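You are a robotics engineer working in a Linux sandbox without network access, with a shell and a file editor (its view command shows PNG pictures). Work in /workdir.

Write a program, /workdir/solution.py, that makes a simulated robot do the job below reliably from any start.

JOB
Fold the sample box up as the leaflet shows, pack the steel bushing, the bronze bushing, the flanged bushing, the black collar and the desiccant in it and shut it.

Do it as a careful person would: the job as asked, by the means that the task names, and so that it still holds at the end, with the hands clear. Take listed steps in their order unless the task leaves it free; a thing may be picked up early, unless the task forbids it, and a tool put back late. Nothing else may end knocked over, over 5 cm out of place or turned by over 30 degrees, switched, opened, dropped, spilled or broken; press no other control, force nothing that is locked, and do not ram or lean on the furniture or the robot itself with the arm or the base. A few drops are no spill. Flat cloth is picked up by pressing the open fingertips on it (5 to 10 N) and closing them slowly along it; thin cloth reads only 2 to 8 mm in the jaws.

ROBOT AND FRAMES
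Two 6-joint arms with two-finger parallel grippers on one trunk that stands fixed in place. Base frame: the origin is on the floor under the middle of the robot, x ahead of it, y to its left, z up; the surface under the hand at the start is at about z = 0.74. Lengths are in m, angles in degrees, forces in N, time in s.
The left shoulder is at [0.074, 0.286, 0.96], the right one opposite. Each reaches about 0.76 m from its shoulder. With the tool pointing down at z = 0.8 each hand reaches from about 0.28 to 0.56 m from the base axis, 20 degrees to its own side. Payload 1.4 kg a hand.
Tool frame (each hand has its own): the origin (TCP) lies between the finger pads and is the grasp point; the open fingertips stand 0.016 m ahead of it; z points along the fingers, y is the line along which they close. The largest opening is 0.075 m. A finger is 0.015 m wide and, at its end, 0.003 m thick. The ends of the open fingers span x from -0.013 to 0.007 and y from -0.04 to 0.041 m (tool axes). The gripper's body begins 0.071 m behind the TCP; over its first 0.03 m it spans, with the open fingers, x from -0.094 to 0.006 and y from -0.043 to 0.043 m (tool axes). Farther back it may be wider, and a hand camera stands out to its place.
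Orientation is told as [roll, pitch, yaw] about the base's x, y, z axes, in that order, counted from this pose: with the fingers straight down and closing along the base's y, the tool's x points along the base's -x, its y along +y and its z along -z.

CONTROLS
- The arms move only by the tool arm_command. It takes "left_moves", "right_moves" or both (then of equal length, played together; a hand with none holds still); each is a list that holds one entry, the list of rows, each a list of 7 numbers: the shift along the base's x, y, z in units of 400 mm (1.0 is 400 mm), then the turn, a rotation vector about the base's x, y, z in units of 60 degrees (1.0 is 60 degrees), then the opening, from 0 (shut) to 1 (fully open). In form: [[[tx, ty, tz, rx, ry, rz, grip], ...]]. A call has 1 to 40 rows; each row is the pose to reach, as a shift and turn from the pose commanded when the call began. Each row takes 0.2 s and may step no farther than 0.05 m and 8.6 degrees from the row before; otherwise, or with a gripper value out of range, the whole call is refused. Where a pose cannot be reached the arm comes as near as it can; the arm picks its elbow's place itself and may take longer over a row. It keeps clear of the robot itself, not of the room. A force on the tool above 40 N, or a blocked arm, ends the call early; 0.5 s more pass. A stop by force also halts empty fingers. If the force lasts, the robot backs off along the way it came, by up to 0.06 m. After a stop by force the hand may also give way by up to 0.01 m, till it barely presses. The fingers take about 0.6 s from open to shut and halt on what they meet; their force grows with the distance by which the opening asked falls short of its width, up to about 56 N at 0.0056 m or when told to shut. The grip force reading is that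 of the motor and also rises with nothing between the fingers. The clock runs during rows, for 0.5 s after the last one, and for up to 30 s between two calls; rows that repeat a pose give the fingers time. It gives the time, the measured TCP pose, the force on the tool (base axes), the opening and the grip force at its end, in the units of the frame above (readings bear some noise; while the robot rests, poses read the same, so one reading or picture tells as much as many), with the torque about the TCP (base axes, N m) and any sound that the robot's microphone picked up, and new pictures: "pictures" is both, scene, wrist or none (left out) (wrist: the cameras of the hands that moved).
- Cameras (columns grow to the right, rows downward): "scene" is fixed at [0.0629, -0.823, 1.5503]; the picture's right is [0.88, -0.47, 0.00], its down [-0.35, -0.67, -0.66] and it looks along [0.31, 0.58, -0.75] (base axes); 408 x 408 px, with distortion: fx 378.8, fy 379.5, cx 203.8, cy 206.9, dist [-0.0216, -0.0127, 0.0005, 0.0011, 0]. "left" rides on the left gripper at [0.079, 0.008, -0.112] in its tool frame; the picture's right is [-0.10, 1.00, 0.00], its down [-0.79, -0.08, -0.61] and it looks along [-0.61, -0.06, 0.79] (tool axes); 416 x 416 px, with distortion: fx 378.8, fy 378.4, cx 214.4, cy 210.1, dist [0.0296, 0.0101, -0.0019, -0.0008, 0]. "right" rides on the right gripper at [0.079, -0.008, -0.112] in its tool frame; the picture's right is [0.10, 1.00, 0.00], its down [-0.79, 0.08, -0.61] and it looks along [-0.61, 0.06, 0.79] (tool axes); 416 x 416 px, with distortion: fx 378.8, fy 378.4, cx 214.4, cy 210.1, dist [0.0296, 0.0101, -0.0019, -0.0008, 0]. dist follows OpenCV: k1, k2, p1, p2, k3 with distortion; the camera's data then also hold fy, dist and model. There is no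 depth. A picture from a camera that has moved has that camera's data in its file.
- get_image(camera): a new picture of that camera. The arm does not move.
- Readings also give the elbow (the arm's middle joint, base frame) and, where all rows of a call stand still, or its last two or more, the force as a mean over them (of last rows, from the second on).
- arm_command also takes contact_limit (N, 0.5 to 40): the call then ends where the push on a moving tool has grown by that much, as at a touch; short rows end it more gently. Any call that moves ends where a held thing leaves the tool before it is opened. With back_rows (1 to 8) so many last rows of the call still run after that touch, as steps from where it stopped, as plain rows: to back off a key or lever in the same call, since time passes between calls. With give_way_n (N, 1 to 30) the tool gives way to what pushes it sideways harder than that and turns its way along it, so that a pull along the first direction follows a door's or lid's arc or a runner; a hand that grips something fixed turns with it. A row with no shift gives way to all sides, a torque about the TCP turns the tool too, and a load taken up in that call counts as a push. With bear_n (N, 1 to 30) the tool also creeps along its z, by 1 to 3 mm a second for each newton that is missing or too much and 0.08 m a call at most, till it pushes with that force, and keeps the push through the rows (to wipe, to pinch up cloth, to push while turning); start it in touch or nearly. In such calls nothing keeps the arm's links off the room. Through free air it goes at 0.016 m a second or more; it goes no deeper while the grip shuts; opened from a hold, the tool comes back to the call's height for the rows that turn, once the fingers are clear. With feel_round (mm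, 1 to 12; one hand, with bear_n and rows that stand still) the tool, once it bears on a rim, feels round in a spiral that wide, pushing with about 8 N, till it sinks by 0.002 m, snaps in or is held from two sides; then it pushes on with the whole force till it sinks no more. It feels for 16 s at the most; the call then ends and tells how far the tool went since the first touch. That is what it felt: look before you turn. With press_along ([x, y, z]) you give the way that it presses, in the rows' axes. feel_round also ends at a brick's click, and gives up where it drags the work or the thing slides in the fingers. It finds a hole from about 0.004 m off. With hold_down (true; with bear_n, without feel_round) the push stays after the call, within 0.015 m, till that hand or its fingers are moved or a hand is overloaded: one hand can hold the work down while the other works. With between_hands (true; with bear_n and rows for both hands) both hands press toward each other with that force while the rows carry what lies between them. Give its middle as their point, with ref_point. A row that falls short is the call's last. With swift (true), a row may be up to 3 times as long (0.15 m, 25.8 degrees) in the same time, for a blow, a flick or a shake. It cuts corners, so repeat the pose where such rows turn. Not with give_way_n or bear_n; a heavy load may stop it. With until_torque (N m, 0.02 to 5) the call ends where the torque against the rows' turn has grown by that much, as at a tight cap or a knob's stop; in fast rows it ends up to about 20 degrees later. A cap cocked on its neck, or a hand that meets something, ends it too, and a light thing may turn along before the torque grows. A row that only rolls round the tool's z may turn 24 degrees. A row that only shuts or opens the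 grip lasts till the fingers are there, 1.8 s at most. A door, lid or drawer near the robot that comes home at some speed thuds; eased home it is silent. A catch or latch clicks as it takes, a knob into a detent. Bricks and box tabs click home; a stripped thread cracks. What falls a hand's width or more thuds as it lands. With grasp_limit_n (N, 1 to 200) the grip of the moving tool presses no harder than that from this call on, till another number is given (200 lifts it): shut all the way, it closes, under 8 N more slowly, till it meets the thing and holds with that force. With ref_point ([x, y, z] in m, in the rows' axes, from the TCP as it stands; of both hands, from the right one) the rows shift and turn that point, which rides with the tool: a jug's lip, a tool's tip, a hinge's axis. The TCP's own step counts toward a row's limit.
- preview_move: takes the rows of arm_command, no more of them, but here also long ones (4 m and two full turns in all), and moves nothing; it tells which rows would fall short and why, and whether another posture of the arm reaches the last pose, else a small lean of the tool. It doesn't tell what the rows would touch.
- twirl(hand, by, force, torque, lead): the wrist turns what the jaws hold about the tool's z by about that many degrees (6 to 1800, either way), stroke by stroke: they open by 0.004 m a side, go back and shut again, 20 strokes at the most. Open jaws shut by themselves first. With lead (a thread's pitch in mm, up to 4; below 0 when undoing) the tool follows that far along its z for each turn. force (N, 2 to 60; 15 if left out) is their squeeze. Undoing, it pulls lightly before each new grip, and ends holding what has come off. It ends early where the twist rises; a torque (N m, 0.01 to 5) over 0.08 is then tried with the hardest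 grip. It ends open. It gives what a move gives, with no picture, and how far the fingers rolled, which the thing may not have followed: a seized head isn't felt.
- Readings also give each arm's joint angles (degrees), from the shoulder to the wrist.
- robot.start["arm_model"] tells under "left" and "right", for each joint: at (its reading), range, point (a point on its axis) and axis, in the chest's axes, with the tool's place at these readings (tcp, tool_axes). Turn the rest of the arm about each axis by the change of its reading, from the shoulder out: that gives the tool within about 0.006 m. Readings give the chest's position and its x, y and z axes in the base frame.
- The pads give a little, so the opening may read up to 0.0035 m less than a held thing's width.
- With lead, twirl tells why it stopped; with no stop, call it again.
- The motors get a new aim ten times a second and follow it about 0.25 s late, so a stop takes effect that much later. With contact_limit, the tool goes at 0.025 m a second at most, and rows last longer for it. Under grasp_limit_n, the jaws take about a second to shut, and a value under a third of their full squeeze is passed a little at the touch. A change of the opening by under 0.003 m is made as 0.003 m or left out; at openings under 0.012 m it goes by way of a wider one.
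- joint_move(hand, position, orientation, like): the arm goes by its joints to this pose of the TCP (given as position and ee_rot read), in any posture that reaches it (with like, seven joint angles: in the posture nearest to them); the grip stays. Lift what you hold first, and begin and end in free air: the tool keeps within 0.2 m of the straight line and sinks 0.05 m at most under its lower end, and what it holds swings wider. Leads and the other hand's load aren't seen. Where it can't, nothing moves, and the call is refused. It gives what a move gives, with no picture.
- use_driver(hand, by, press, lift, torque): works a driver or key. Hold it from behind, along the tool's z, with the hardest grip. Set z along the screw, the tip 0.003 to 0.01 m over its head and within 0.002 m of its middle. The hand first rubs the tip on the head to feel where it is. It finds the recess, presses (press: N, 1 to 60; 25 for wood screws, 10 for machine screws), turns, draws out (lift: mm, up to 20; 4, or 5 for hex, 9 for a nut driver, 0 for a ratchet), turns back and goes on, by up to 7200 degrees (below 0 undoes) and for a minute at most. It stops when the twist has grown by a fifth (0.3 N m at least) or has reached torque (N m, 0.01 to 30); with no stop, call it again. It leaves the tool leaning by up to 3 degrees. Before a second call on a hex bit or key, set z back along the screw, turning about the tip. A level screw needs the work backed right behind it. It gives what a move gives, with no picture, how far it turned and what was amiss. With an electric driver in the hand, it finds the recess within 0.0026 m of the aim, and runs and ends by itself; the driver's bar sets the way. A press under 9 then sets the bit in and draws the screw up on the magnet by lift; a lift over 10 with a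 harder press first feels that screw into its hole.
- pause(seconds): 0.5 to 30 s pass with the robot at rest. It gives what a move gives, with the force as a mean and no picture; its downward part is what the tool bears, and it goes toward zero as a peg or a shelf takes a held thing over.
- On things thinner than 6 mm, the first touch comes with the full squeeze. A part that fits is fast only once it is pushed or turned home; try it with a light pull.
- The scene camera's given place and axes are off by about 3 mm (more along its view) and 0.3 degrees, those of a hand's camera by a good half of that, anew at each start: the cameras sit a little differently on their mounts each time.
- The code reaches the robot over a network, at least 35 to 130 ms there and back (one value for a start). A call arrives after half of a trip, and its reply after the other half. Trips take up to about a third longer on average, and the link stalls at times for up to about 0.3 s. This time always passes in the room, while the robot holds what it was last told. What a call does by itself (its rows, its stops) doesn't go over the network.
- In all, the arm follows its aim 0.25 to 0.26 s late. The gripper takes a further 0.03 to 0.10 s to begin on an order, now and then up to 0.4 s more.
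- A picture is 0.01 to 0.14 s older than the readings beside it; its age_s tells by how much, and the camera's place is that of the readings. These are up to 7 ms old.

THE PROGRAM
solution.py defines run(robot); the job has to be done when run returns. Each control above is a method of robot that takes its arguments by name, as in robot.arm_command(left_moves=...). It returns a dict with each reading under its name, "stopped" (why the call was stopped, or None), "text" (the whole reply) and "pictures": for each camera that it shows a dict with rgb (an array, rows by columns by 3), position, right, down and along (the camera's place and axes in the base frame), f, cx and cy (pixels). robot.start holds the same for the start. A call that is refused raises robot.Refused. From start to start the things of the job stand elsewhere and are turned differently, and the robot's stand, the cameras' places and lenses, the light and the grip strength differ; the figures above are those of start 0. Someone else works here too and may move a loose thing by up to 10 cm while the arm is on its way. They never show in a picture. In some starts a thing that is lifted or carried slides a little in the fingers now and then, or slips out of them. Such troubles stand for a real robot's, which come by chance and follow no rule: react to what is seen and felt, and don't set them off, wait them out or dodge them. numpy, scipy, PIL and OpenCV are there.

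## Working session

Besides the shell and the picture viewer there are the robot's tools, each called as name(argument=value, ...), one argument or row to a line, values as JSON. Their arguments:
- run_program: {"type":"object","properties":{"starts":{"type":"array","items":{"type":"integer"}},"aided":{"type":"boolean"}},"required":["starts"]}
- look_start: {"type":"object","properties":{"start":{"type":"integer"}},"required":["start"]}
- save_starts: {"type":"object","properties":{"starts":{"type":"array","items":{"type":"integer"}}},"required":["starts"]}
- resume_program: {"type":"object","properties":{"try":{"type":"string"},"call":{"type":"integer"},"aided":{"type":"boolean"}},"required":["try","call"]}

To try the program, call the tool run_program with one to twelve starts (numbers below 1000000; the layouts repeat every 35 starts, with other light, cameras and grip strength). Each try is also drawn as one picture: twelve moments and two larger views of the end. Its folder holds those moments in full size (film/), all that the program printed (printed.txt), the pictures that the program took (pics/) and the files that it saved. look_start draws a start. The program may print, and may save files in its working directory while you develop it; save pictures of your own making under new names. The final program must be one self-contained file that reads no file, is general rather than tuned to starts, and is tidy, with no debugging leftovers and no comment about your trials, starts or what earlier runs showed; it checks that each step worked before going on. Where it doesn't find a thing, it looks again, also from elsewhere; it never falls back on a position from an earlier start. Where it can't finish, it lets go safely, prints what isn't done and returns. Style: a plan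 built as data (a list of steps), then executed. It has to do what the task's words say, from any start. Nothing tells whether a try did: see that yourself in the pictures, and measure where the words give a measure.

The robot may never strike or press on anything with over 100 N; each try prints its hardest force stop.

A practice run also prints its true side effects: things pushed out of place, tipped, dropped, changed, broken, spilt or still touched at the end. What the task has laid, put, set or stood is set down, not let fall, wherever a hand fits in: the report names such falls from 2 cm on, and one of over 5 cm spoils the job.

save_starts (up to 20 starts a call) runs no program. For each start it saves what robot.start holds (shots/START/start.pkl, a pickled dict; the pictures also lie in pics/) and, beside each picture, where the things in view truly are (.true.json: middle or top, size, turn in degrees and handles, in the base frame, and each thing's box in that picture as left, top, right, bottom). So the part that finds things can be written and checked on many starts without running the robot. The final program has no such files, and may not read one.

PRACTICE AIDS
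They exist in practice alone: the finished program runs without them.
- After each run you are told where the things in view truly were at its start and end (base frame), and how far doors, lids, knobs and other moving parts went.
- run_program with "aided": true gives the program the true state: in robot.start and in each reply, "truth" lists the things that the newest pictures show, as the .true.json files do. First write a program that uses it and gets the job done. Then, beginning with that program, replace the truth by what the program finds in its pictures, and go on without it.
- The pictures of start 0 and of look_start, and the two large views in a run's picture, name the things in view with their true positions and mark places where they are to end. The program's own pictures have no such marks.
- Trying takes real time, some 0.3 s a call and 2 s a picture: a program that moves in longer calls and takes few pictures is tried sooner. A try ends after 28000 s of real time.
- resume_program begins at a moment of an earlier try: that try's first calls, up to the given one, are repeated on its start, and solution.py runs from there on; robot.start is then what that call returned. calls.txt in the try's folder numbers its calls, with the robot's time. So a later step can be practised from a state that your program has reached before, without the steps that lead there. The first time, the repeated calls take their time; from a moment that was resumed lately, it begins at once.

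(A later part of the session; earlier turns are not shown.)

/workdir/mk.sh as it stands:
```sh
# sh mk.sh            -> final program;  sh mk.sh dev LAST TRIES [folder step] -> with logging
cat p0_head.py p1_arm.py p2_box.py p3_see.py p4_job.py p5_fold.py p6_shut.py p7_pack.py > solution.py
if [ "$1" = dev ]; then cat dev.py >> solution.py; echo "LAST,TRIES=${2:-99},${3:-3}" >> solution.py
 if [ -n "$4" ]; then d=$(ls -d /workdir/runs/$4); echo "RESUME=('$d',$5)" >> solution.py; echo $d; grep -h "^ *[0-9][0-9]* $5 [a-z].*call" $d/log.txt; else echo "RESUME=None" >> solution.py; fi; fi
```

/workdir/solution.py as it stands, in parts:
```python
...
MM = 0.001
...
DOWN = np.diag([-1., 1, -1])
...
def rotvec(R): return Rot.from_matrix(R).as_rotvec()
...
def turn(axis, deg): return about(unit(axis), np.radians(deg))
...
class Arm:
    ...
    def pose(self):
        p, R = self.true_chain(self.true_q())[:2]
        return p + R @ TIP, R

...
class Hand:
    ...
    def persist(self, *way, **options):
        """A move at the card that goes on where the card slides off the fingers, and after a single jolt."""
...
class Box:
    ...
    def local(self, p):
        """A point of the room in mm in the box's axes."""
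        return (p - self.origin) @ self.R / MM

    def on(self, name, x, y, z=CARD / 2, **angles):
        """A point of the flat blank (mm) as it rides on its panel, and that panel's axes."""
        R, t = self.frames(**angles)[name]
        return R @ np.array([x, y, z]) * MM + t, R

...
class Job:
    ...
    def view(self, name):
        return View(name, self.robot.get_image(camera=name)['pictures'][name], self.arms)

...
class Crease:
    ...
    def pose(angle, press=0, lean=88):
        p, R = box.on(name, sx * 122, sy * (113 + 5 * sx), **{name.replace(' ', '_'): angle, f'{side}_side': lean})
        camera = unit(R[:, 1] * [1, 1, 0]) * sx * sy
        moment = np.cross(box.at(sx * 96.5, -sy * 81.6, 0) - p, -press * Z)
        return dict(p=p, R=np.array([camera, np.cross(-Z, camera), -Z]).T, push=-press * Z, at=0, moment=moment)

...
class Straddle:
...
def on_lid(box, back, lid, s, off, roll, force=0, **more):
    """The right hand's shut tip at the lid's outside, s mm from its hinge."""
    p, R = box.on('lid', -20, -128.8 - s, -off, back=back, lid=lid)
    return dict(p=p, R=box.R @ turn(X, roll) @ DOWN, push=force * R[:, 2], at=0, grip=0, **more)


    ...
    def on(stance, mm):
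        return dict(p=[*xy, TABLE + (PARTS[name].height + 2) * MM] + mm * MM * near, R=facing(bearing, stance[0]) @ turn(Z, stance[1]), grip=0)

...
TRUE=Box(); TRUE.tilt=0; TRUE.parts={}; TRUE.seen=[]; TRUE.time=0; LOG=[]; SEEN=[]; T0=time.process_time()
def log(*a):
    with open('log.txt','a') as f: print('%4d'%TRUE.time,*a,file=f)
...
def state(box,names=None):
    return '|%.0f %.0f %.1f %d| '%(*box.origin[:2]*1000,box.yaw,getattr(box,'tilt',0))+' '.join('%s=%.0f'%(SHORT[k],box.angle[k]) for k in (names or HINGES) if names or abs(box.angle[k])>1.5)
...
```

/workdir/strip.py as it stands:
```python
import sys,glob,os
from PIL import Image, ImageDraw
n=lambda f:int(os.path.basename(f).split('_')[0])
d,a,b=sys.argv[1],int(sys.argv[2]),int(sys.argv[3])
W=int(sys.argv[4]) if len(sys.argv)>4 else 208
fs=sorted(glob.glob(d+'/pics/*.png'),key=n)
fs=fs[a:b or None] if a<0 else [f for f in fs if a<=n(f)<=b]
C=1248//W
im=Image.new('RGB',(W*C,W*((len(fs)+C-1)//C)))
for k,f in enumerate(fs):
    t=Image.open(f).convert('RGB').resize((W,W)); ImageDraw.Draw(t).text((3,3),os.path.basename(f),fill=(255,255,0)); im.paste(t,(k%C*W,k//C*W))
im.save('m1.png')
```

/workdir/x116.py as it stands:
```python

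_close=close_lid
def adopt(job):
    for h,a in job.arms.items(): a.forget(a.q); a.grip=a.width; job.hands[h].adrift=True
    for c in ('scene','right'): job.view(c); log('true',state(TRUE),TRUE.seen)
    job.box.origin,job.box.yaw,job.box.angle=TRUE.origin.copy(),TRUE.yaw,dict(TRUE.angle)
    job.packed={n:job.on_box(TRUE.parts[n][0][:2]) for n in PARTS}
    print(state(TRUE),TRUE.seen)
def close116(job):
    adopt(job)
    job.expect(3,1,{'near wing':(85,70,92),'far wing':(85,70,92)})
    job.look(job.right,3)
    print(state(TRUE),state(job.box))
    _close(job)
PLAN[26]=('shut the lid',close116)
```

resume_program(
  try="116_start116",
  call=1023,
  aided=true,
)

```text
start 116: the program ran to its end; ended at 2863 s after 48 calls; force stops 0; side effects: none; picture: runs/119_start116/film.png
truly, at the start (base frame, m): sample box middle [0.531, -0.161, 0.741], turned 155.0 degrees; steel bushing middle [0.471, 0.097, 0.75], turned -82.0 degrees; sample box inside top [0.53, -0.162, 0.743], turned 155.0 degrees; bronze bushing middle [0.39, 0.154, 0.75], turned 129.0 degrees; flanged bushing middle [0.341, 0.305, 0.75], turned -50.0 degrees; black collar middle [0.58, 0.149, 0.748], turned -77.0 degrees; desiccant middle [0.545, 0.313, 0.75], turned -36.0 degrees; sample box right side middle [0.421, -0.111, 0.741], turned to 0.0 degrees (shut 90.0, open 0.0); sample box right back ear middle [0.378, -0.206, 0.741], turned to 0.0 degrees (shut 90.0, open 0.0); sample box right front ear middle [0.467, -0.013, 0.741], turned to -0.0 degrees (shut 90.0, open 0.0); sample box right lid wing middle [0.344, -0.304, 0.741], turned to 0.0 degrees (shut 90.0, open 0.0); sample box back wall middle [0.487, -0.256, 0.741], turned to -0.0 degrees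 (shut 90.0, open 0.0); sample box front wall middle [0.575, -0.065, 0.741], turned to -0.0 degrees (shut 90.0, open 0.0); sample box wall top middle [0.586, -0.041, 0.741], turned to -0.0 degrees (shut 90.0, open 0.0); sample box inner wall middle [0.597, -0.017, 0.741], turned to 0.0 degrees (shut 90.0, open 0.0); sample box lid middle [0.445, -0.347, 0.741], turned to 0.0 degrees (shut 90.0, open 0.0)
truly, at the end (base frame, m): sample box middle [0.407, -0.219, 0.741], turned 178.0 degrees; steel bushing middle [0.408, -0.196, 0.753], turned -147.0 degrees; sample box inside top [0.407, -0.221, 0.743], turned 178.0 degrees; flanged bushing middle [0.43, -0.251, 0.753], turned -158.0 degrees; black collar middle [0.372, -0.248, 0.751], turned -167.0 degrees; desiccant middle [0.358, -0.191, 0.753], turned -179.0 degrees; sample box lid flap middle [0.403, -0.376, 0.928], turned to 77.8 degrees (shut 90.0, open 0.0); sample box right lid wing middle [0.308, -0.344, 0.856], turned to 79.5 degrees (shut 90.0, open 0.0); sample box lid middle [0.403, -0.363, 0.846], turned to 21.1 degrees (shut 90.0, open 0.0); sample box right back ear middle [0.335, -0.297, 0.765], turned to 86.4 degrees (shut 90.0, open 0.0); sample box back wall middle [0.404, -0.317, 0.759], turned to 46.4 degrees (shut 90.0, open 0.0); sample box right side middle [0.311, -0.216, 0.765], turned to 89.8 degrees (shut 90.0, open 0.0); sample box wall top middle [0.41, -0.141, 0.788], turned to 94.8 degrees (shut 90.0, open 0.0); sample box inner wall middle [0.41, -0.145, 0.765], turned to 84.3 degrees (shut 90.0, open 0.0)
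truly, parts that move: sample box right side turns from 90 (shut) to 0 (open) degrees: 0 at the start, 0 to 89.8 on the way, 89.8 at the end; sample box right back ear turns from 90 (shut) to 0 (open) degrees: 0 at the start, 0 to 94.4 on the way, 86.4 at the end; sample box right front ear turns from 90 (shut) to 0 (open) degrees: -0 at the start, -0 to 89.6 on the way, 89.6 at the end; sample box right lid wing turns from 90 (shut) to 0 (open) degrees: 0 at the start, 0 to 82.6 on the way, 79.5 at the end; sample box back wall turns from 90 (shut) to 0 (open) degrees: -0 at the start, -0 to 90.8 on the way, 46.4 at the end; sample box front wall turns from 90 (shut) to 0 (open) degrees: -0 at the start, -0 to 89.5 on the way, 89.4 at the end; sample box wall top turns from 90 (shut) to 0 (open) degrees: -0 at the start, -0 to 94.9 on the way, 94.8 at the end; sample box inner wall turns from 90 (shut) to 0 (open) degrees: 0 at the start, 0 to 84.3 on the way, 84.3 at the end
|392 -232 -2.5 0| fr=89 top=95 in=84 bk=33 lid=6 fl=78 ns=90 nfe=90 nbe=85 nw=83 fs=89 ffe=90 fbe=84 fw=86 ['near side', 'near front ear', 'near back ear', 'front', 'top', 'inner', 'back', 'lid', 'near wing']
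|392 -232 -2.5 0| fr=89 top=95 in=84 bk=33 lid=6 fl=78 ns=90 nfe=90 nbe=85 nw=83 fs=90 ffe=90 fbe=85 fw=86 |391 -235 -2.8 0| fr=89 top=95 in=84 bk=33 lid=6 fl=78 ns=90 nfe=90 nbe=85 nw=84 fs=90 ffe=90 fbe=84 fw=85
26: the lid does not stay shut
FAILED 26 shut the lid
t2862 cpu3 |407 -219 -1.7 0| fr=89 top=95 in=84 bk=46 lid=21 fl=78 ns=90 nfe=90 nbe=86 nw=80 fs=90 ffe=90 fbe=86 fw=86
```

```bash
cd /workdir && grep -A8 "pinch" runs/119_start116/trace.txt | sed 's/fr=89 top=.. in=.. //; s/ns=.. nfe=.. //; s/fs=.. ffe=.. //; s/fl=.. //' | cut -c1-150; grep cut runs/119_start116/log.txt; grep -n "wing'" p2_box.py | head -4; sed -n 8,32p p2_box.py
```

```text
994 2791 l pinch:336/jaws:328 [-32  85  53] w14.0 g8 [-4  3  2] |392 -232 -2.7 0| bk=33 lid=8 nbe=85 nw=83 fbe=85 fw=86
995 2796 r close116:1980/close_lid:1613 [-19 -28 154] w0.0 g0 [ 5 -2  1] |392 -232 -2.7 0| bk=90 lid=32 nbe=85 nw=83 fbe=85 fw=86
996 2798 r close_lid:1615/push_lid:1579 [-19 -15 143] w0.4 g0 [ 3 -1  2] |392 -232 -2.7 0| bk=90 lid=41 nbe=85 nw=83 fbe=85 fw=86
997 2799 r close_lid:1615/push_lid:1579 [-19 -12 141] w0.4 g0 [ 3 -9 13] |392 -232 -2.7 0| bk=91 lid=42 nbe=85 nw=82 fbe=85 fw=86
998 2801 r close_lid:1615/push_lid:1579 [-19 -11 140] w0.4 g0 [  0 -13  22] |392 -232 -2.7 0| bk=91 lid=42 nbe=85 nw=81 fbe=85 fw=86
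999 2809 r close_lid:1617/tuck_wing:1594 [-72 -16 125] w56.4 g0 [ 0 -1  3] |392 -232 -2.9 0| bk=90 lid=38 nbe=90 nw=82 fbe=85 fw=86
1000 2815 r close_lid:1617/tuck_wing:1594 [-31  -6 137] w26.0 g0 [-4 -9  9] |410 -220 -0.7 0| fr=90 top=95 in=84 bk=91 lid=42 nbe=94 nw=80 fbe=85 fw=8
1001 2819 r close_lid:1618/push_lid:1579 [-16  -3 137] w0.0 g45 [ 3 -7 13] |408 -221 -2.1 0| fr=90 top=95 in=84 bk=91 lid=42 nbe=94 nw=80 fbe=85 fw=86
1002 2823 r close116:1980/close_lid:1623 [ -21 -199  141] w0.0 g46 [-5  4 -1] |408 -221 -1.8 0| fr=90 top=95 in=84 bk=91 lid=21 nbe=94 nw=80 fbe=85 fw
27:            ('wing', 'lid', (91.9, -219), (1, 0), [(91.9, -275), (130, -259), (130, -179), (122, -161), (110, -146), (91.9, -134)])):
    return half + [(-x, y) for x, y in half[::-1]]


# name: parent, a point of the hinge, the way out from it, outline; in mm on the flat blank, +y toward the front wall
PANELS = {
    'base': (None, None, None, whole([(96.5, -81.6), (96.5, 81.6)])),
    'front': ('base', (0, 81.6), (0, 1), whole([(96.5, 81.6), (96.5, 128.6)])),
    'top': ('front', (0, 128.6), (0, 1), whole([(94, 128.6), (94, 135.4)])),
    'inner': ('top', (0, 135.4), (0, 1),
              whole([(94, 135.4), (91.5, 181.5), (71, 181.5), (68, 185), (38, 185), (35, 181.5)])),
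    'back': ('base', (0, -81.6), (0, -1), whole([(96.5, -128.8), (96.5, -81.6)])),
    'lid': ('back', (0, -128.8), (0, -1), whole([(91.9, -281.5), (91.9, -128.8)])),
    'flap': ('lid', (0, -281.5), (0, -1), whole([(75, -320), (88, -281.5)])),
}
for _side, _s in (('near', -1), ('far', 1)):
    for _name, _parent, _hinge, _out, _outline in (
            ('side', 'base', (96.5, 0), (1, 0), [(96.5, -78.2), (143.8, -78.2), (143.8, 78.2), (96.5, 78.2)]),
            ('front ear', _side + ' side', (120.5, 78.2), (0, 1), [(99, 78.2), (142, 78.2), (142, 118), (131, 136.5), (99, 136.5)]),
            ('back ear', _side + ' side', (120.5, -78.2), (0, -1), [(99, -131.5), (131, -131.5), (142, -114), (142, -78.2), (99, -78.2)]),
            ('wing', 'lid', (91.9, -219), (1, 0), [(91.9, -275), (130, -259), (130, -179), (122, -161), (110, -146), (91.9, -134)])):
        PANELS[f'{_side} {_name}'] = (_parent, (_s * _hinge[0], _hinge[1]), (_s * _out[0], _out[1]),
                                      [(_s * x, y) for x, y in _outline[::_s]])
HINGES = [name for name in PANELS if name != 'base']
SLABS = {name: MM * np.array([(x, y, z) for x, y in panel[3] if y < 182 for z in (0, CARD)]) for name, panel in PANELS.items()}
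```

```bash
cd /workdir && cat > x116b.py <<'E'
def tuck_wing(job):
    box = job.box
    def astride(lid, width, lean):
        p, R = box.on('lid', -39, -233.8, -2, back=89, lid=lid)
        axes = box.R @ turn(X, 32) @ turn(Y, -lean) @ turn(Z, -90) @ DOWN
        return dict(p=p - width / 2 * MM * axes[:, 1], R=axes, grip=width, ramp=True, push=2 * R[:, 2], at=width / 2, rows=5, rough=True)
    job.right.persist(on_lid(box, 89, 28, 105, 2, 32, 2, rows=5, rough=True))
    for stage in ((28, 0, 0), (28, 72, -6), (28, 72, 25), (30, 56, 25), (37,56,25),(44, 56, 25), (50, 56, 25)):
        w=astride(*stage); job.right.persist(w); job.view('right'); job.view('scene')
        p,R=job.right.arm.pose(); wd=job.right.arm.width
        log(stage,'goal',box.local(w['p']).round(),'is',box.local(p).round(),'outer',box.local(p-wd/2*MM*R[:,1]).round(),np.degrees(rotvec(R@w['R'].T)).round(),job.right.arm.force,state(TRUE,['back','lid','near wing','near back ear']),'near wing' in TRUE.seen)
    raise SystemExit
E
sh mk.sh dev 27 1 117_start116 26; cat x116.py x116b.py >> solution.py; sed -i 's/    raise SystemExit/    raise Trouble("end")/' solution.py
```

```text
/workdir/runs/117_start116
2565 26 shut the lid call 968 
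```

resume_program(
  try="116_start116",
  call=1023,
  aided=true,
)

```text
start 116: the program ran to its end; ended at 2838 s after 58 calls; force stops 0; side effects: none; picture: runs/120_start116/film.png
truly, at the start (base frame, m): sample box middle [0.531, -0.161, 0.741], turned 155.0 degrees; steel bushing middle [0.471, 0.097, 0.75], turned -82.0 degrees; sample box inside top [0.53, -0.162, 0.743], turned 155.0 degrees; bronze bushing middle [0.39, 0.154, 0.75], turned 129.0 degrees; flanged bushing middle [0.341, 0.305, 0.75], turned -50.0 degrees; black collar middle [0.58, 0.149, 0.748], turned -77.0 degrees; desiccant middle [0.545, 0.313, 0.75], turned -36.0 degrees; sample box right side middle [0.421, -0.111, 0.741], turned to 0.0 degrees (shut 90.0, open 0.0); sample box right back ear middle [0.378, -0.206, 0.741], turned to 0.0 degrees (shut 90.0, open 0.0); sample box right front ear middle [0.467, -0.013, 0.741], turned to -0.0 degrees (shut 90.0, open 0.0); sample box right lid wing middle [0.344, -0.304, 0.741], turned to 0.0 degrees (shut 90.0, open 0.0); sample box back wall middle [0.487, -0.256, 0.741], turned to -0.0 degrees (shut 90.0, open 0.0); sample box front wall middle [0.575, -0.065, 0.741], turned to -0.0 degrees (shut 90.0, open 0.0); sample box wall top middle [0.586, -0.041, 0.741], turned to -0.0 degrees (shut 90.0, open 0.0); sample box inner wall middle [0.597, -0.017, 0.741], turned to 0.0 degrees (shut 90.0, open 0.0); sample box lid middle [0.445, -0.347, 0.741], turned to 0.0 degrees (shut 90.0, open 0.0)
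truly, at the end (base frame, m): sample box middle [0.401, -0.228, 0.741], turned 178.0 degrees; steel bushing middle [0.401, -0.205, 0.753], turned -147.0 degrees; sample box inside top [0.401, -0.23, 0.743], turned 178.0 degrees; flanged bushing middle [0.422, -0.259, 0.753], turned -158.0 degrees; black collar middle [0.364, -0.256, 0.751], turned -167.0 degrees; desiccant middle [0.352, -0.199, 0.753], turned -179.0 degrees; sample box lid flap middle [0.395, -0.403, 0.92], turned to 77.7 degrees (shut 90.0, open 0.0); sample box right lid wing middle [0.302, -0.363, 0.852], turned to 81.5 degrees (shut 90.0, open 0.0); sample box lid middle [0.396, -0.381, 0.84], turned to 19.4 degrees (shut 90.0, open 0.0); sample box right back ear middle [0.328, -0.306, 0.765], turned to 86.0 degrees (shut 90.0, open 0.0); sample box back wall middle [0.398, -0.327, 0.757], turned to 42.2 degrees (shut 90.0, open 0.0); sample box right side middle [0.304, -0.225, 0.765], turned to 89.8 degrees (shut 90.0, open 0.0); sample box wall top middle [0.403, -0.149, 0.788], turned to 94.8 degrees (shut 90.0, open 0.0); sample box inner wall middle [0.403, -0.153, 0.765], turned to 84.3 degrees (shut 90.0, open 0.0)
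truly, parts that move: sample box right side turns from 90 (shut) to 0 (open) degrees: 0 at the start, 0 to 89.8 on the way, 89.8 at the end; sample box right back ear turns from 90 (shut) to 0 (open) degrees: 0 at the start, 0 to 90.1 on the way, 86 at the end; sample box right front ear turns from 90 (shut) to 0 (open) degrees: -0 at the start, -0 to 89.6 on the way, 89.6 at the end; sample box right lid wing turns from 90 (shut) to 0 (open) degrees: 0 at the start, 0 to 82.6 on the way, 81.5 at the end; sample box back wall turns from 90 (shut) to 0 (open) degrees: -0 at the start, -0 to 90.7 on the way, 42.2 at the end; sample box front wall turns from 90 (shut) to 0 (open) degrees: -0 at the start, -0 to 89.5 on the way, 89.4 at the end; sample box wall top turns from 90 (shut) to 0 (open) degrees: -0 at the start, -0 to 94.9 on the way, 94.8 at the end; sample box inner wall turns from 90 (shut) to 0 (open) degrees: 0 at the start, 0 to 84.3 on the way, 84.3 at the end
|392 -232 -2.5 0| fr=89 top=95 in=84 bk=33 lid=6 fl=78 ns=90 nfe=90 nbe=85 nw=83 fs=89 ffe=90 fbe=85 fw=86 ['near side', 'near back ear', 'far back ear', 'front', 'top', 'inner', 'back', 'lid', 'near wing']
|392 -232 -2.5 0| fr=89 top=95 in=84 bk=33 lid=6 fl=78 ns=90 nfe=90 nbe=85 nw=83 fs=90 ffe=90 fbe=85 fw=86 |391 -235 -2.8 0| fr=89 top=95 in=84 bk=33 lid=6 fl=78 ns=90 nfe=90 nbe=85 nw=84 fs=90 ffe=90 fbe=85 fw=85
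26: end
FAILED 26 shut the lid
t2837 cpu2 |401 -228 -1.9 0| fr=89 top=95 in=84 bk=42 lid=19 fl=78 ns=90 nfe=90 nbe=86 nw=82 fs=90 ffe=90 fbe=85 fw=86
```

```bash
cd /workdir && d=$(ls -d runs/*_start116 | sort | tail -1); grep goal $d/log.txt; python strip.py $d -12 0 312
```

```text
2810 (28, 0, 0) goal [-39. -38. 144.] is [-40. -35. 144.] outer [-40. -35. 144.] [ 0. -1.  2.] [ 3.3 -1.5  1.3] |392 -233 -2.7 0| bk=88 lid=31 nw=81 nbe=89 True
2811 (28, 72, -6) goal [-75. -40. 147.] is [-72. -37. 147.] outer [-108.  -39.  150.] [ 1. -1. -0.] [ 4.5 -1.2 -2.1] |392 -233 -2.9 0| bk=88 lid=31 nw=81 nbe=89 True
2813 (28, 72, 25) goal [-72. -30. 131.] is [-82. -25. 129.] outer [-115.  -17.  118.] [1. 2. 1.] [ 0.6 -1.3 -0.5] |392 -233 -2.8 0| bk=88 lid=31 nw=81 nbe=90 True
2815 (30, 56, 25) goal [-64. -28. 132.] is [-72. -23. 127.] outer [-98. -17. 118.] [1. 2. 1.] [-3.9  0.8  0.5] |392 -233 -2.8 0| bk=90 lid=32 nw=81 nbe=90 True
2817 (37, 56, 25) goal [-64. -17. 126.] is [-71. -14. 121.] outer [-97.  -8. 111.] [1. 2. 0.] [ 0.7 -2.5  2.7] |392 -233 -2.8 0| bk=90 lid=38 nw=81 nbe=90 True
2819 (44, 56, 25) goal [-64.  -7. 118.] is [-71.  -7. 115.] outer [-97.  -1. 106.] [1. 2. 0.] [-4.2 -6.7  8. ] |393 -232 -2.5 0| bk=91 lid=42 nw=81 nbe=90 True
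2821 (50, 56, 25) goal [-64.   1. 110.] is [-64.  -2. 114.] outer [-89.   5. 104.] [ 1.  0. -1.] [-6.  -9.1 11.3] |400 -228 -2.1 0| bk=91 lid=42 nw=82 nbe=90 True
```

View /workdir/m1.png

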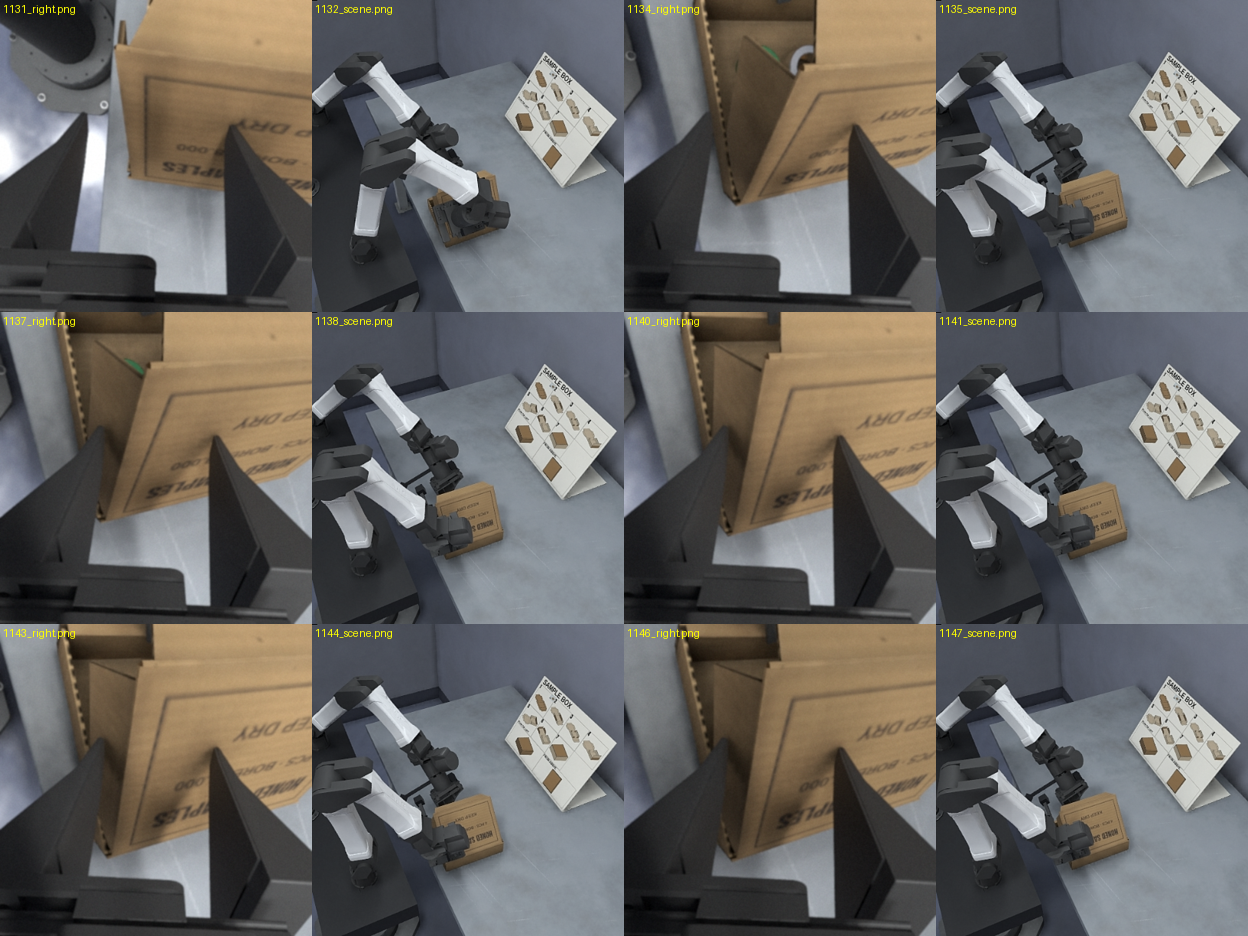

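```bash
cd /workdir; ls; cat mk.sh; wc -l p*.py; cat p6_shut.py
```

```text
__pycache__
an1.py
an2.py
an3.py
an4.py
an5.py
camutil.py
dev.py
dry.py
e.py
e1.py
e2.py
e_lid.py
e_lock.py
e_pack.py
ed.py
exp1.py
exp2.py
exp3.py
exp4.py
kin.py
lg.sh
lib0.py
m1.png
m2.png
mk.sh
mont.py
motion.py
old
p0_head.py
p1_arm.py
p2_box.py
p3_see.py
p4_job.py
p5_fold.py
p6_shut.py
p7_pack.py
pics
pre.py
rep.py
runs
shots
solution.py
start0
strip.py
sv.py
t1.py
t10.py
t11.py
t12.py
t13.py
t14.py
t15.py
t16.py
t17.py
t18.py
t19.py
t2.py
t20.py
t21.py
t22.py
t23.py
t24.py
t25.py
t26.py
t27.py
t28.py
t29.py
t3.py
t30.py
t31.py
t32.py
t33.py
t34.py
t35.py
t36.py
t37.py
t38.py
t39.py
t4.py
t40.py
t41.py
t42.py
t43.py
t44.py
t45.py
t46.py
t47.py
t48.py
t49.py
t5.py
t50.py
t51.py
t52.py
t53.py
t54.py
t6.py
t60.py
t61.py
t62.py
t7.py
t8.py
t9.py
tr.sh
truthutil.py
ts.sh
v
vis0.py
x1.py
x116.py
x116b.py
x_prise.py
x_prise2.py
x_top.py
# sh mk.sh            -> final program;  sh mk.sh dev LAST TRIES [folder step] -> with logging
cat p0_head.py p1_arm.py p2_box.py p3_see.py p4_job.py p5_fold.py p6_shut.py p7_pack.py > solution.py
if [ "$1" = dev ]; then cat dev.py >> solution.py; echo "LAST,TRIES=${2:-99},${3:-3}" >> solution.py
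 if [ -n "$4" ]; then d=$(ls -d /workdir/runs/$4); echo "RESUME=('$d',$5)" >> solution.py; echo $d; grep -h "^ *[0-9][0-9]* $5 [a-z].*call" $d/log.txt; else echo "RESUME=None" >> solution.py; fi; fi
    53 p0_head.py
   289 p1_arm.py
    80 p2_box.py
   409 p3_see.py
   231 p4_job.py
   320 p5_fold.py
   252 p6_shut.py
   235 p7_pack.py
    84 pre.py
  1953 total


# ---------------------------------------------------------------- the front wall and its lock

class Straddle:
    """Poses of the left hand across the front wall, by its outer fingertip's y and z (mm); a roll below zero leans it outward."""

    def __init__(self, job, x):
        self.box, self.x = job.box, x
        self.pitch = job.left.choose((25, 30, 35, 40), self.extremes)[0]

    def extremes(self, pitch):
        self.pitch = pitch
        return [self((83, 24), 0, 9), self((84, 36), 0, 36), self((120, 70), 0, 30)]

    def __call__(self, outer, roll, width, force=(0, 0), **more):
        middle = np.array(outer) - width / 2 * np.array([cos(roll), sin(roll)])
        pitch = np.interp(roll, [-50, 0], [12, self.pitch])
        R = self.box.R @ turn(X, roll) @ turn(Y, -pitch) @ DOWN
        w = dict(p=self.box.at(self.x, *middle), R=R, grip=width, ramp=True, push=self.box.R @ [0, *force], at=0)
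        return drawn_back(w, 5.5 * sin(pitch), **more)


def hold_base(job):
    """The right hand bears on the base, leaning away from the front wall."""
    hand, box = job.right, job.box
    on = lambda: dict(p=box.at(-18, -55, CARD + 2), R=box.R @ turn(X, 30) @ DOWN, grip=0)
    job.arrive(hand, lambda: drawn_back(on(), 70))
    hand.move(above(on(), 8), settle=1)
    hand.bear(on(), 18)


def roll_in(job, span):
    """The outer finger pushes the front wall upright; the inner one then folds the inner wall down over the ears."""
    hand, box, start = job.left, job.box, job.box.angle['front']

    def under(front, force=0, off=0):
        p, R = box.on('front', 0, 81.6 + np.interp(front, [30, 88], [38, 36]), -off, front=front)
        return span(box.local(p)[1:], -55, 72, force * (R[:, 2] @ box.R)[1:])

    hand.travel(drawn_back(under(start, 0, 6), 50), height=100, settle=1)
    hand.move(under(start, 0, 6), settle=1)
    job.expect(5, 2, {'front': (52, 35, 60), 'top': (40, 0, 80), 'inner': (65, 25, 88)})
    hand.persist(*[under(a, 4.5 * (a - start) / (89 - start)) for a in np.linspace(start, 88, 9)])
    for stage in (((84.5, 37), -55, 42, (-4, 0)), ((84.5, 36), -25, 38, (-2, -1.2)), ((84, 36), 0, 36, (-0.5, -2.5))):
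        hand.persist(span(*stage, rows=8), dict(rows=5), grasp_limit_n=15)
    for z, hardest in ((26, 40), (20, 45), (16, 56), (14, 56)):
        hand.persist(span((83.5, z), 0, 32, (0, -6), rows=8), dict(rows=5), grasp_limit_n=15)
        for squeeze in (15, hardest):
            hand.persist(span((83, z - 2), 0, 9, (0, -6), rows=8, grip=0), dict(rows=5), grasp_limit_n=squeeze)
        if hand.arm.width < 11:
            break
    if not 6 < hand.arm.width < 14:
        raise Trouble('the inner wall does not fold down')
    hand.persist(dict(push=NONE, rows=2), dict(grip=16, rows=3), span((86, 8), 0, 16, (0, -2), rows=6), dict(push=NONE, rows=2))
    hand.pinch(20, 6, 14, 'front wall')


def on_wall_top(box, x, z):
    return dict(p=box.at(x, 75, z), R=box.R @ turn(X, 19) @ turn(Z, 90) @ DOWN, grip=0)


def seat_tabs(job):
    """The right hand presses on the wall's top while the left jaws work the tabs into their slots."""
    left, right, box = job.left, job.right, job.box
    right.persist(dict(push=NONE, rows=2))
    right.travel(on_wall_top(box, 76, 70), height=85, settle=1)
    right.move(on_wall_top(box, 76, 55), settle=1)
    right.bear(on_wall_top(box, 76, 51), 18)
    for press, squeeze in ((18, 10), (22, 6), (25, 20), (28, 8), (28, 30), (28, 12)):
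        right.persist(dict(push=-press * Z, rows=3))
        for width in (13, 0):
            if 'click' not in job.heard:
                left.persist(dict(grip=width, rows=9), grasp_limit_n=squeeze)
    left.jaws(15)
    right.wait(5)
    right.persist(dict(push=NONE, rows=3), on_wall_top(box, 76, 80), dict(p=box.at(40, -80, 110)))
    left.persist(dict(grip=30, rows=4), *([] if 'click' in job.heard else [Straddle(job, -55)((108, 36), -30, OPEN, rows=8)]))
    left.persist(drawn_back(left.here(), 70))


def lock_front(job):
    if job.box.angle['front'] > 80:
        return
    job.alone(job.right)
    place_box(job, 'front', WALLED_Y)
    for side in ('far', 'near'):
        slide(job, None, f'{side} side')
    job.look(job.right)
    hold_base(job)
    job.heard = ''
    try:
        roll_in(job, Straddle(job, -55))
        seat_tabs(job)
    finally:
        if 'click' in job.heard:
            job.expect(4, 2, {'front': (89, 87, 91), 'top': (88, 80, 96), 'inner': (91, 84, 100)})
            job.expect(0, 0, {f'{side} {name}': (89, 86, 91) for side in ('near', 'far') for name in ('side', 'front ear')})
    job.look(job.alone(job.right), 3)
    if job.box.angle['front'] < 80:
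        raise Trouble('the inner wall does not lock')


# ---------------------------------------------------------------- the lid

def pin_base(job):
    """The left hand bears on the base, reaching in over the front wall with its body turned away from the right hand."""
    hand, p = job.left, job.box.at(-35, 8, CARD + 2)
    on = lambda tilt: above(dict(p=p, R=facing(hand.arm.bearing(p), tilt) @ turn(Z, 45), grip=0), 4 * sin(tilt))
    tilt = hand.choose((31, 35, 39), lambda tilt: [above(on(tilt), 70), on(tilt)])[0]
    hand.travel(above(on(tilt), 8), height=75, settle=1)
    hand.bear(on(tilt), 18)


def look_at_lid(job):
    """The scene camera tells roughly how the lid stands, before a hand goes near to measure it."""
    job.park(job.alone(job.right))
    view = job.view('scene')
    stands = [dict(back=back, lid=lid) for back in range(0, 91, 10) for lid in range(0 if back < 60 else 60, 91, 10)]
    job.sight.place(view)
    job.sight.weigh([view])
    stand = min(stands, key=lambda angles: job.sight.misfit([view], **angles) - 0.04 * (angles == stands[-1]))
    job.expect(3, 1.5, {name: (angle, angle - 15, min(angle + 15, 93)) for name, angle in stand.items()})
    job.look(job.right, 3)


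def raise_back(job):
    """Creases the back wall by the far wing, while the box is empty and can be held down from inside."""
    hand, left, box = job.right, job.left, job.box

    def held(back, stance, force=0):
        p = box.on('far wing', 104, -171, back=back, lid=0, far_wing=88)[0]
        R = box.R @ turn(X, stance[0] - back) @ turn(Y, -stance[1]) @ turn(Z, 90) @ DOWN
        return dict(p=p, R=R, push=force * box.frames(back=back, lid=0)['lid'][0][:, 2], at=0)

    def astride(back, stance):
        w = held(back, stance)
        return dict(w, p=w['p'] - 45 * MM * box.R @ turn(X, stance[0] - back) @ -Z, grip=34 + stance[1] / 2)

    for _ in range(3):
        if box.angle['back'] + box.angle['lid'] > 30:
            return
        if box.angle['far wing'] < 79:
            fold_wing(job, 'far wing')
        place_box(job, 'far', WALLED_Y)
        start = max(0, box.angle['back'])
        arc = lambda stance: [held(a, stance, min(2, a / 8)) for a in np.arange(start, 89, 4)]
        stances = [(roll, pitch) for roll in (35, 28, 20, 12) for pitch in (0, 10, 20)]
        stance, n = hand.choose(stances, lambda stance: [astride(start, stance)] + arc(stance))
        job.arrive(hand, lambda: astride(start, stance))
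        pin_base(job)
        hand.move(held(start, stance), settle=1)
        try:
            hand.pinch(50, 1, 7, 'far wing')
        except Trouble:
            job.expect(3, 1.5, {'far wing': (60, 0, 92)})
            raise
        job.expect(3, 1.5, {'back': (38, 0, 55), 'lid': (2, -5, 20), 'top': (87, 78, 96), 'inner': (93, 84, 102)})
        way = arc(stance)[:max(1, n - 1)]
        hand.persist(*way)
        hand.wait(10)
        hand.persist(*way[:12:-1], held(46, stance))
        hand.jaws(30)
        hand.move(astride(46, stance))
        home = unit((left.arm.points[0] - left.here()['p']) * [1, 1, 0])
        left.persist(dict(push=NONE, rows=2), dict(p=left.here()['p'] + 0.06 * Z + 0.03 * home),
                     dict(p=left.here()['p'] + 0.07 * Z + 0.17 * home))
        job.look(job.alone(hand))
    raise Trouble('the back wall does not stay up')


def press_home(job):
    """Presses the front wall's top level again, since raising the back wall lifts it a little."""
    hand, box = job.alone(job.right), job.box
    job.arrive(hand, lambda: on_wall_top(box, 0, 75))
    hand.move(on_wall_top(box, 0, 56), settle=1)
    hand.bear(on_wall_top(box, 0, 51), 22)
    hand.wait(2)
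    hand.persist(dict(push=NONE, rows=3), on_wall_top(box, 0, 90))
    job.expect(2, 1, {'front': (89, 45, 91), 'top': (89, 84, 96), 'inner': (90, 84, 96)})
    job.look(hand)
    if box.angle['front'] < 80:
        raise Trouble('the front wall has come open')


def on_lid(box, back, lid, s, off, roll, force=0, **more):
    """The right hand's shut tip at the lid's outside, s mm from its hinge."""
    p, R = box.on('lid', -20, -128.8 - s, -off, back=back, lid=lid)
    return dict(p=p, R=box.R @ turn(X, roll) @ DOWN, push=force * R[:, 2], at=0, grip=0, **more)


def push_lid(job, stages):
    """Pushes the lid on through (back wall's angle, lid's angle, the hand's roll, force); gives whether it follows."""
    hand, box = job.right, job.box
    for back, lid, roll, force in stages:
        w = on_lid(box, back, lid, 105, 2, roll, force, rows=5, rough=True)
        hand.persist(w)
        if (w['p'] - hand.arm.pose()[0]) @ unit(w['push']) > 14 * MM:
            return False
    return True


def tuck_wing(job):
    """Frees a near wing that lands on the side's edge: one fingertip pushes the lid on while the other presses the wing in."""
    box = job.box

    def astride(lid, width, lean):
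        p, R = box.on('lid', -39, -233.8, -2, back=89, lid=lid)
        axes = box.R @ turn(X, 32) @ turn(Y, -lean) @ turn(Z, -90) @ DOWN
        return dict(p=p - width / 2 * MM * axes[:, 1], R=axes, grip=width, ramp=True, push=2 * R[:, 2], at=width / 2, rows=5, rough=True)

    job.right.persist(on_lid(box, 89, 28, 105, 2, 32, 2, rows=5, rough=True), *[astride(*stage) for stage in (
        (28, 0, 0), (28, 72, -6), (28, 72, 25), (30, 56, 25), (44, 56, 25), (58, 56, 25), (58, 72, 25), (58, 72, -10), (58, 0, -10))])


def close_lid(job):
    """The right hand pushes the lid over. The left holds the front wall, and its inner finger guides the flap in."""
    left, right, box = job.left, job.right, job.box
    job.look(job.alone(right))
    if box.angle['back'] + box.angle['lid'] < 70:
        place_box(job, 'far', WALLED_Y, slack=2.5)
    back, lid, span = box.angle['back'], box.angle['lid'], Straddle(job, -30)
    horn = lambda roll, width=12: span((73 + width * cos(roll), 43 + width * sin(roll)), roll, width, ramp=False)
    right.travel(on_lid(box, back, lid, 175, 35, 10), height=120)
    right.move(on_lid(box, back, lid, 150, 35, 22, rough=True), on_lid(box, back, lid, 120, 22, 30, rough=True))
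    left.travel(above(span((92, 35), -32, 32), 35), height=85, settle=1)
    left.move(span((92, 35), -32, 32), settle=1)
    left.persist(dict(horn(-32), rows=4), settle=1)
    left.pinch(6, 7, 22, 'front wall')
    job.expect(6, 3, {'back': (47, 30, 91), 'lid': (25, 0, 92)})
    right.persist(*[on_lid(box, max(b, back), max(a, lid), 110, 2, 34, force, rows=4, rough=True) for b, a, force in
                    ((50, 4, 0.5), (65, 8, 1), (80, 10, 1.5), (88, 20, 2), (89, 35, 2)) if b + a > back + lid + 5])
    seated = push_lid(job, [(89, 44, 32, 2), (89, 53, 30, 2), (89, 62, 28, 2)])
    if not seated:
        tuck_wing(job)
        seated = push_lid(job, [(89, 62, 28, 2)])
    if seated:
        left.persist(dict(horn(-17), grip=0, rows=6))
        seated = push_lid(job, [(89, angle, 25, 2.5) for angle in (68, 76, 84)])
    if not seated:
        right.persist(on_lid(box, 85, 25, 110, 10, 34, rows=10, rough=True), on_lid(box, 45, 15, 120, 25, 30, rows=8, rough=True))
    left.jaws(20)
    left.persist(drawn_back(left.here(), 45), span((135, 90), -35, 20))
    if seated:
        right.persist(on_lid(box, 90, 90, 105, 2, 15, 3, rows=4), on_lid(box, 90, 90, 105, 2, 15, 7, rows=4))
        right.wait(8)
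        right.persist(dict(push=NONE, rows=3), on_lid(box, 85, 80, 105, 50, 15, rows=8))
    right.move(dict(p=box.at(-20, box.local(right.here()['p'])[1], 215), rough=True))
    box.angle.update(back=50, lid=45)
    look_at_lid(job)
    if box.angle['lid'] + box.angle['back'] < 172:
        raise Trouble('the lid does not stay shut')
```

```bash
cd /workdir; cat x116.py; echo ------; cat x116b.py; ls -t runs | head -5
```

```text
_close=close_lid
def adopt(job):
    for h,a in job.arms.items(): a.forget(a.q); a.grip=a.width; job.hands[h].adrift=True
    for c in ('scene','right'): job.view(c); log('true',state(TRUE),TRUE.seen)
    job.box.origin,job.box.yaw,job.box.angle=TRUE.origin.copy(),TRUE.yaw,dict(TRUE.angle)
    job.packed={n:job.on_box(TRUE.parts[n][0][:2]) for n in PARTS}
    print(state(TRUE),TRUE.seen)
def close116(job):
    adopt(job)
    job.expect(3,1,{'near wing':(85,70,92),'far wing':(85,70,92)})
    job.look(job.right,3)
    print(state(TRUE),state(job.box))
    _close(job)
PLAN[26]=('shut the lid',close116)
------
def tuck_wing(job):
    box = job.box
    def astride(lid, width, lean):
        p, R = box.on('lid', -39, -233.8, -2, back=89, lid=lid)
        axes = box.R @ turn(X, 32) @ turn(Y, -lean) @ turn(Z, -90) @ DOWN
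        return dict(p=p - width / 2 * MM * axes[:, 1], R=axes, grip=width, ramp=True, push=2 * R[:, 2], at=width / 2, rows=5, rough=True)
    job.right.persist(on_lid(box, 89, 28, 105, 2, 32, 2, rows=5, rough=True))
    for stage in ((28, 0, 0), (28, 72, -6), (28, 72, 25), (30, 56, 25), (37,56,25),(44, 56, 25), (50, 56, 25)):
        w=astride(*stage); job.right.persist(w); job.view('right'); job.view('scene')
        p,R=job.right.arm.pose(); wd=job.right.arm.width
        log(stage,'goal',box.local(w['p']).round(),'is',box.local(p).round(),'outer',box.local(p-wd/2*MM*R[:,1]).round(),np.degrees(rotvec(R@w['R'].T)).round(),job.right.arm.force,state(TRUE,['back','lid','near wing','near back ear']),'near wing' in TRUE.seen)
    raise SystemExit
120_start116
119_start116
118_start116
117_start120
117_start116
```

```bash
cd /workdir; tail -20 runs/120_start116/log.txt | cut -c1-330; cat p2_box.py
```

```text
2743 26 shut the lid call 969 
2743 true |392 -232 -2.5 0| fr=89 top=95 in=84 bk=33 lid=6 fl=78 ns=90 nfe=90 nbe=85 nw=83 fs=89 ffe=90 fbe=84 fw=86 ['near side', 'near front ear', 'near back ear', 'front', 'top', 'inner', 'back', 'lid', 'near wing']
2743 true |392 -232 -2.5 0| fr=89 top=95 in=84 bk=33 lid=6 fl=78 ns=90 nfe=90 nbe=85 nw=83 fs=89 ffe=90 fbe=85 fw=86 ['near side', 'near back ear', 'far back ear', 'front', 'top', 'inner', 'back', 'lid', 'near wing']
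2758   see#0 r3 mis0.01  d-1,-3,-0.2 at 391,-232,-2 nw=84~1/83 fw=85~1/86
2772   see#1 r2 mis0.02  d-2,-2,0.0
2810 (28, 0, 0) goal [-39. -38. 144.] is [-40. -35. 144.] outer [-40. -35. 144.] [ 0. -1.  2.] [ 3.3 -1.5  1.3] |392 -233 -2.7 0| bk=88 lid=31 nw=81 nbe=89 True
2811 (28, 72, -6) goal [-75. -40. 147.] is [-72. -37. 147.] outer [-108.  -39.  150.] [ 1. -1. -0.] [ 4.5 -1.2 -2.1] |392 -233 -2.9 0| bk=88 lid=31 nw=81 nbe=89 True
2813 (28, 72, 25) goal [-72. -30. 131.] is [-82. -25. 129.] outer [-115.  -17.  118.] [1. 2. 1.] [ 0.6 -1.3 -0.5] |392 -233 -2.8 0| bk=88 lid=31 nw=81 nbe=90 True
2815 (30, 56, 25) goal [-64. -28. 132.] is [-72. -23. 127.] outer [-98. -17. 118.] [1. 2. 1.] [-3.9  0.8  0.5] |392 -233 -2.8 0| bk=90 lid=32 nw=81 nbe=90 True
2817 (37, 56, 25) goal [-64. -17. 126.] is [-71. -14. 121.] outer [-97.  -8. 111.] [1. 2. 0.] [ 0.7 -2.5  2.7] |392 -233 -2.8 0| bk=90 lid=38 nw=81 nbe=90 True
2819 (44, 56, 25) goal [-64.  -7. 118.] is [-71.  -7. 115.] outer [-97.  -1. 106.] [1. 2. 0.] [-4.2 -6.7  8. ] |393 -232 -2.5 0| bk=91 lid=42 nw=81 nbe=90 True
2821 (50, 56, 25) goal [-64.   1. 110.] is [-64.  -2. 114.] outer [-89.   5. 104.] [ 1.  0. -1.] [-6.  -9.1 11.3] |400 -228 -2.1 0| bk=91 lid=42 nw=82 nbe=90 True
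2821   TROUBLE end

# ---------------------------------------------------------------- the box and the parts

CARD = 3.


def whole(half):
    return half + [(-x, y) for x, y in half[::-1]]


# name: parent, a point of the hinge, the way out from it, outline; in mm on the flat blank, +y toward the front wall
PANELS = {
    'base': (None, None, None, whole([(96.5, -81.6), (96.5, 81.6)])),
    'front': ('base', (0, 81.6), (0, 1), whole([(96.5, 81.6), (96.5, 128.6)])),
    'top': ('front', (0, 128.6), (0, 1), whole([(94, 128.6), (94, 135.4)])),
    'inner': ('top', (0, 135.4), (0, 1),
              whole([(94, 135.4), (91.5, 181.5), (71, 181.5), (68, 185), (38, 185), (35, 181.5)])),
    'back': ('base', (0, -81.6), (0, -1), whole([(96.5, -128.8), (96.5, -81.6)])),
    'lid': ('back', (0, -128.8), (0, -1), whole([(91.9, -281.5), (91.9, -128.8)])),
    'flap': ('lid', (0, -281.5), (0, -1), whole([(75, -320), (88, -281.5)])),
}
for _side, _s in (('near', -1), ('far', 1)):
    for _name, _parent, _hinge, _out, _outline in (
            ('side', 'base', (96.5, 0), (1, 0), [(96.5, -78.2), (143.8, -78.2), (143.8, 78.2), (96.5, 78.2)]),
            ('front ear', _side + ' side', (120.5, 78.2), (0, 1), [(99, 78.2), (142, 78.2), (142, 118), (131, 136.5), (99, 136.5)]),
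            ('back ear', _side + ' side', (120.5, -78.2), (0, -1), [(99, -131.5), (131, -131.5), (142, -114), (142, -78.2), (99, -78.2)]),
            ('wing', 'lid', (91.9, -219), (1, 0), [(91.9, -275), (130, -259), (130, -179), (122, -161), (110, -146), (91.9, -134)])):
        PANELS[f'{_side} {_name}'] = (_parent, (_s * _hinge[0], _hinge[1]), (_s * _out[0], _out[1]),
                                      [(_s * x, y) for x, y in _outline[::_s]])
HINGES = [name for name in PANELS if name != 'base']
SLABS = {name: MM * np.array([(x, y, z) for x, y in panel[3] if y < 182 for z in (0, CARD)]) for name, panel in PANELS.items()}

# in mm: waist is the width in the jaws, slot the place in the box, and each rim has a radius, a height and a weight
Part = namedtuple('Part', 'diameter waist height colour slot rims')
PARTS = {
    'steel bushing': Part(44, 44, 20, 'grey', (0, 27), [(21.5, 20, 0.7), (14.8, 20, 0.5), (18, 20, -0.4)]),
    'bronze bushing': Part(38, 38, 21, 'orange', (52, 27), [(18.5, 20, 0.5), (14, 20, 0.5)]),
    'flanged bushing': Part(48, 36, 21, 'grey', (27, -30), [(18, 20, 0.6), (14.5, 20, 0.25), (23.7, 4, 0.3), (21.5, 20, -0.4)]),
    'black collar': Part(47, 47, 17, 'black', (-27, -30), [(23.5, 17, 0.6), (14.8, 17, 0.5)]),
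    'desiccant': Part(38, 37, 20, 'green', (-52, 27), [(18.7, 20, 1)]),
}


class Box:
    """Where the box lies and how far each hinge is folded (degrees)."""

    def __init__(self):
        self.origin, self.yaw = np.array([0, 0, TABLE]), 0.
        self.angle = dict.fromkeys(HINGES, 0.)

    @property
    def R(self):
        return turn(Z, self.yaw)

    def at(self, *p):
        """A point given in mm in the box's axes."""
        return self.origin + self.R @ np.ravel(p) * MM

    def frames(self, **angles):
        """For each panel, the turn and shift that take points of the flat blank (m) to the room."""
        out = {'base': (self.R, self.origin)}
        for name in HINGES:
            parent, hinge, way, _ = PANELS[name]
            R, t = out[parent]
            h = np.array([*hinge, CARD / 2]) * MM
            Q = turn(np.cross([*way, 0], Z), angles.get(name.replace(' ', '_'), self.angle[name]))
            out[name] = (R @ Q, t + R @ (h - Q @ h))
        return out

    def local(self, p):
        """A point of the room in mm in the box's axes."""
        return (p - self.origin) @ self.R / MM

    def on(self, name, x, y, z=CARD / 2, **angles):
        """A point of the flat blank (mm) as it rides on its panel, and that panel's axes."""
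        R, t = self.frames(**angles)[name]
        return R @ np.array([x, y, z]) * MM + t, R

    def corners(self):
        return [SLABS[name] @ R.T + t for name, (R, t) in self.frames().items()]
```

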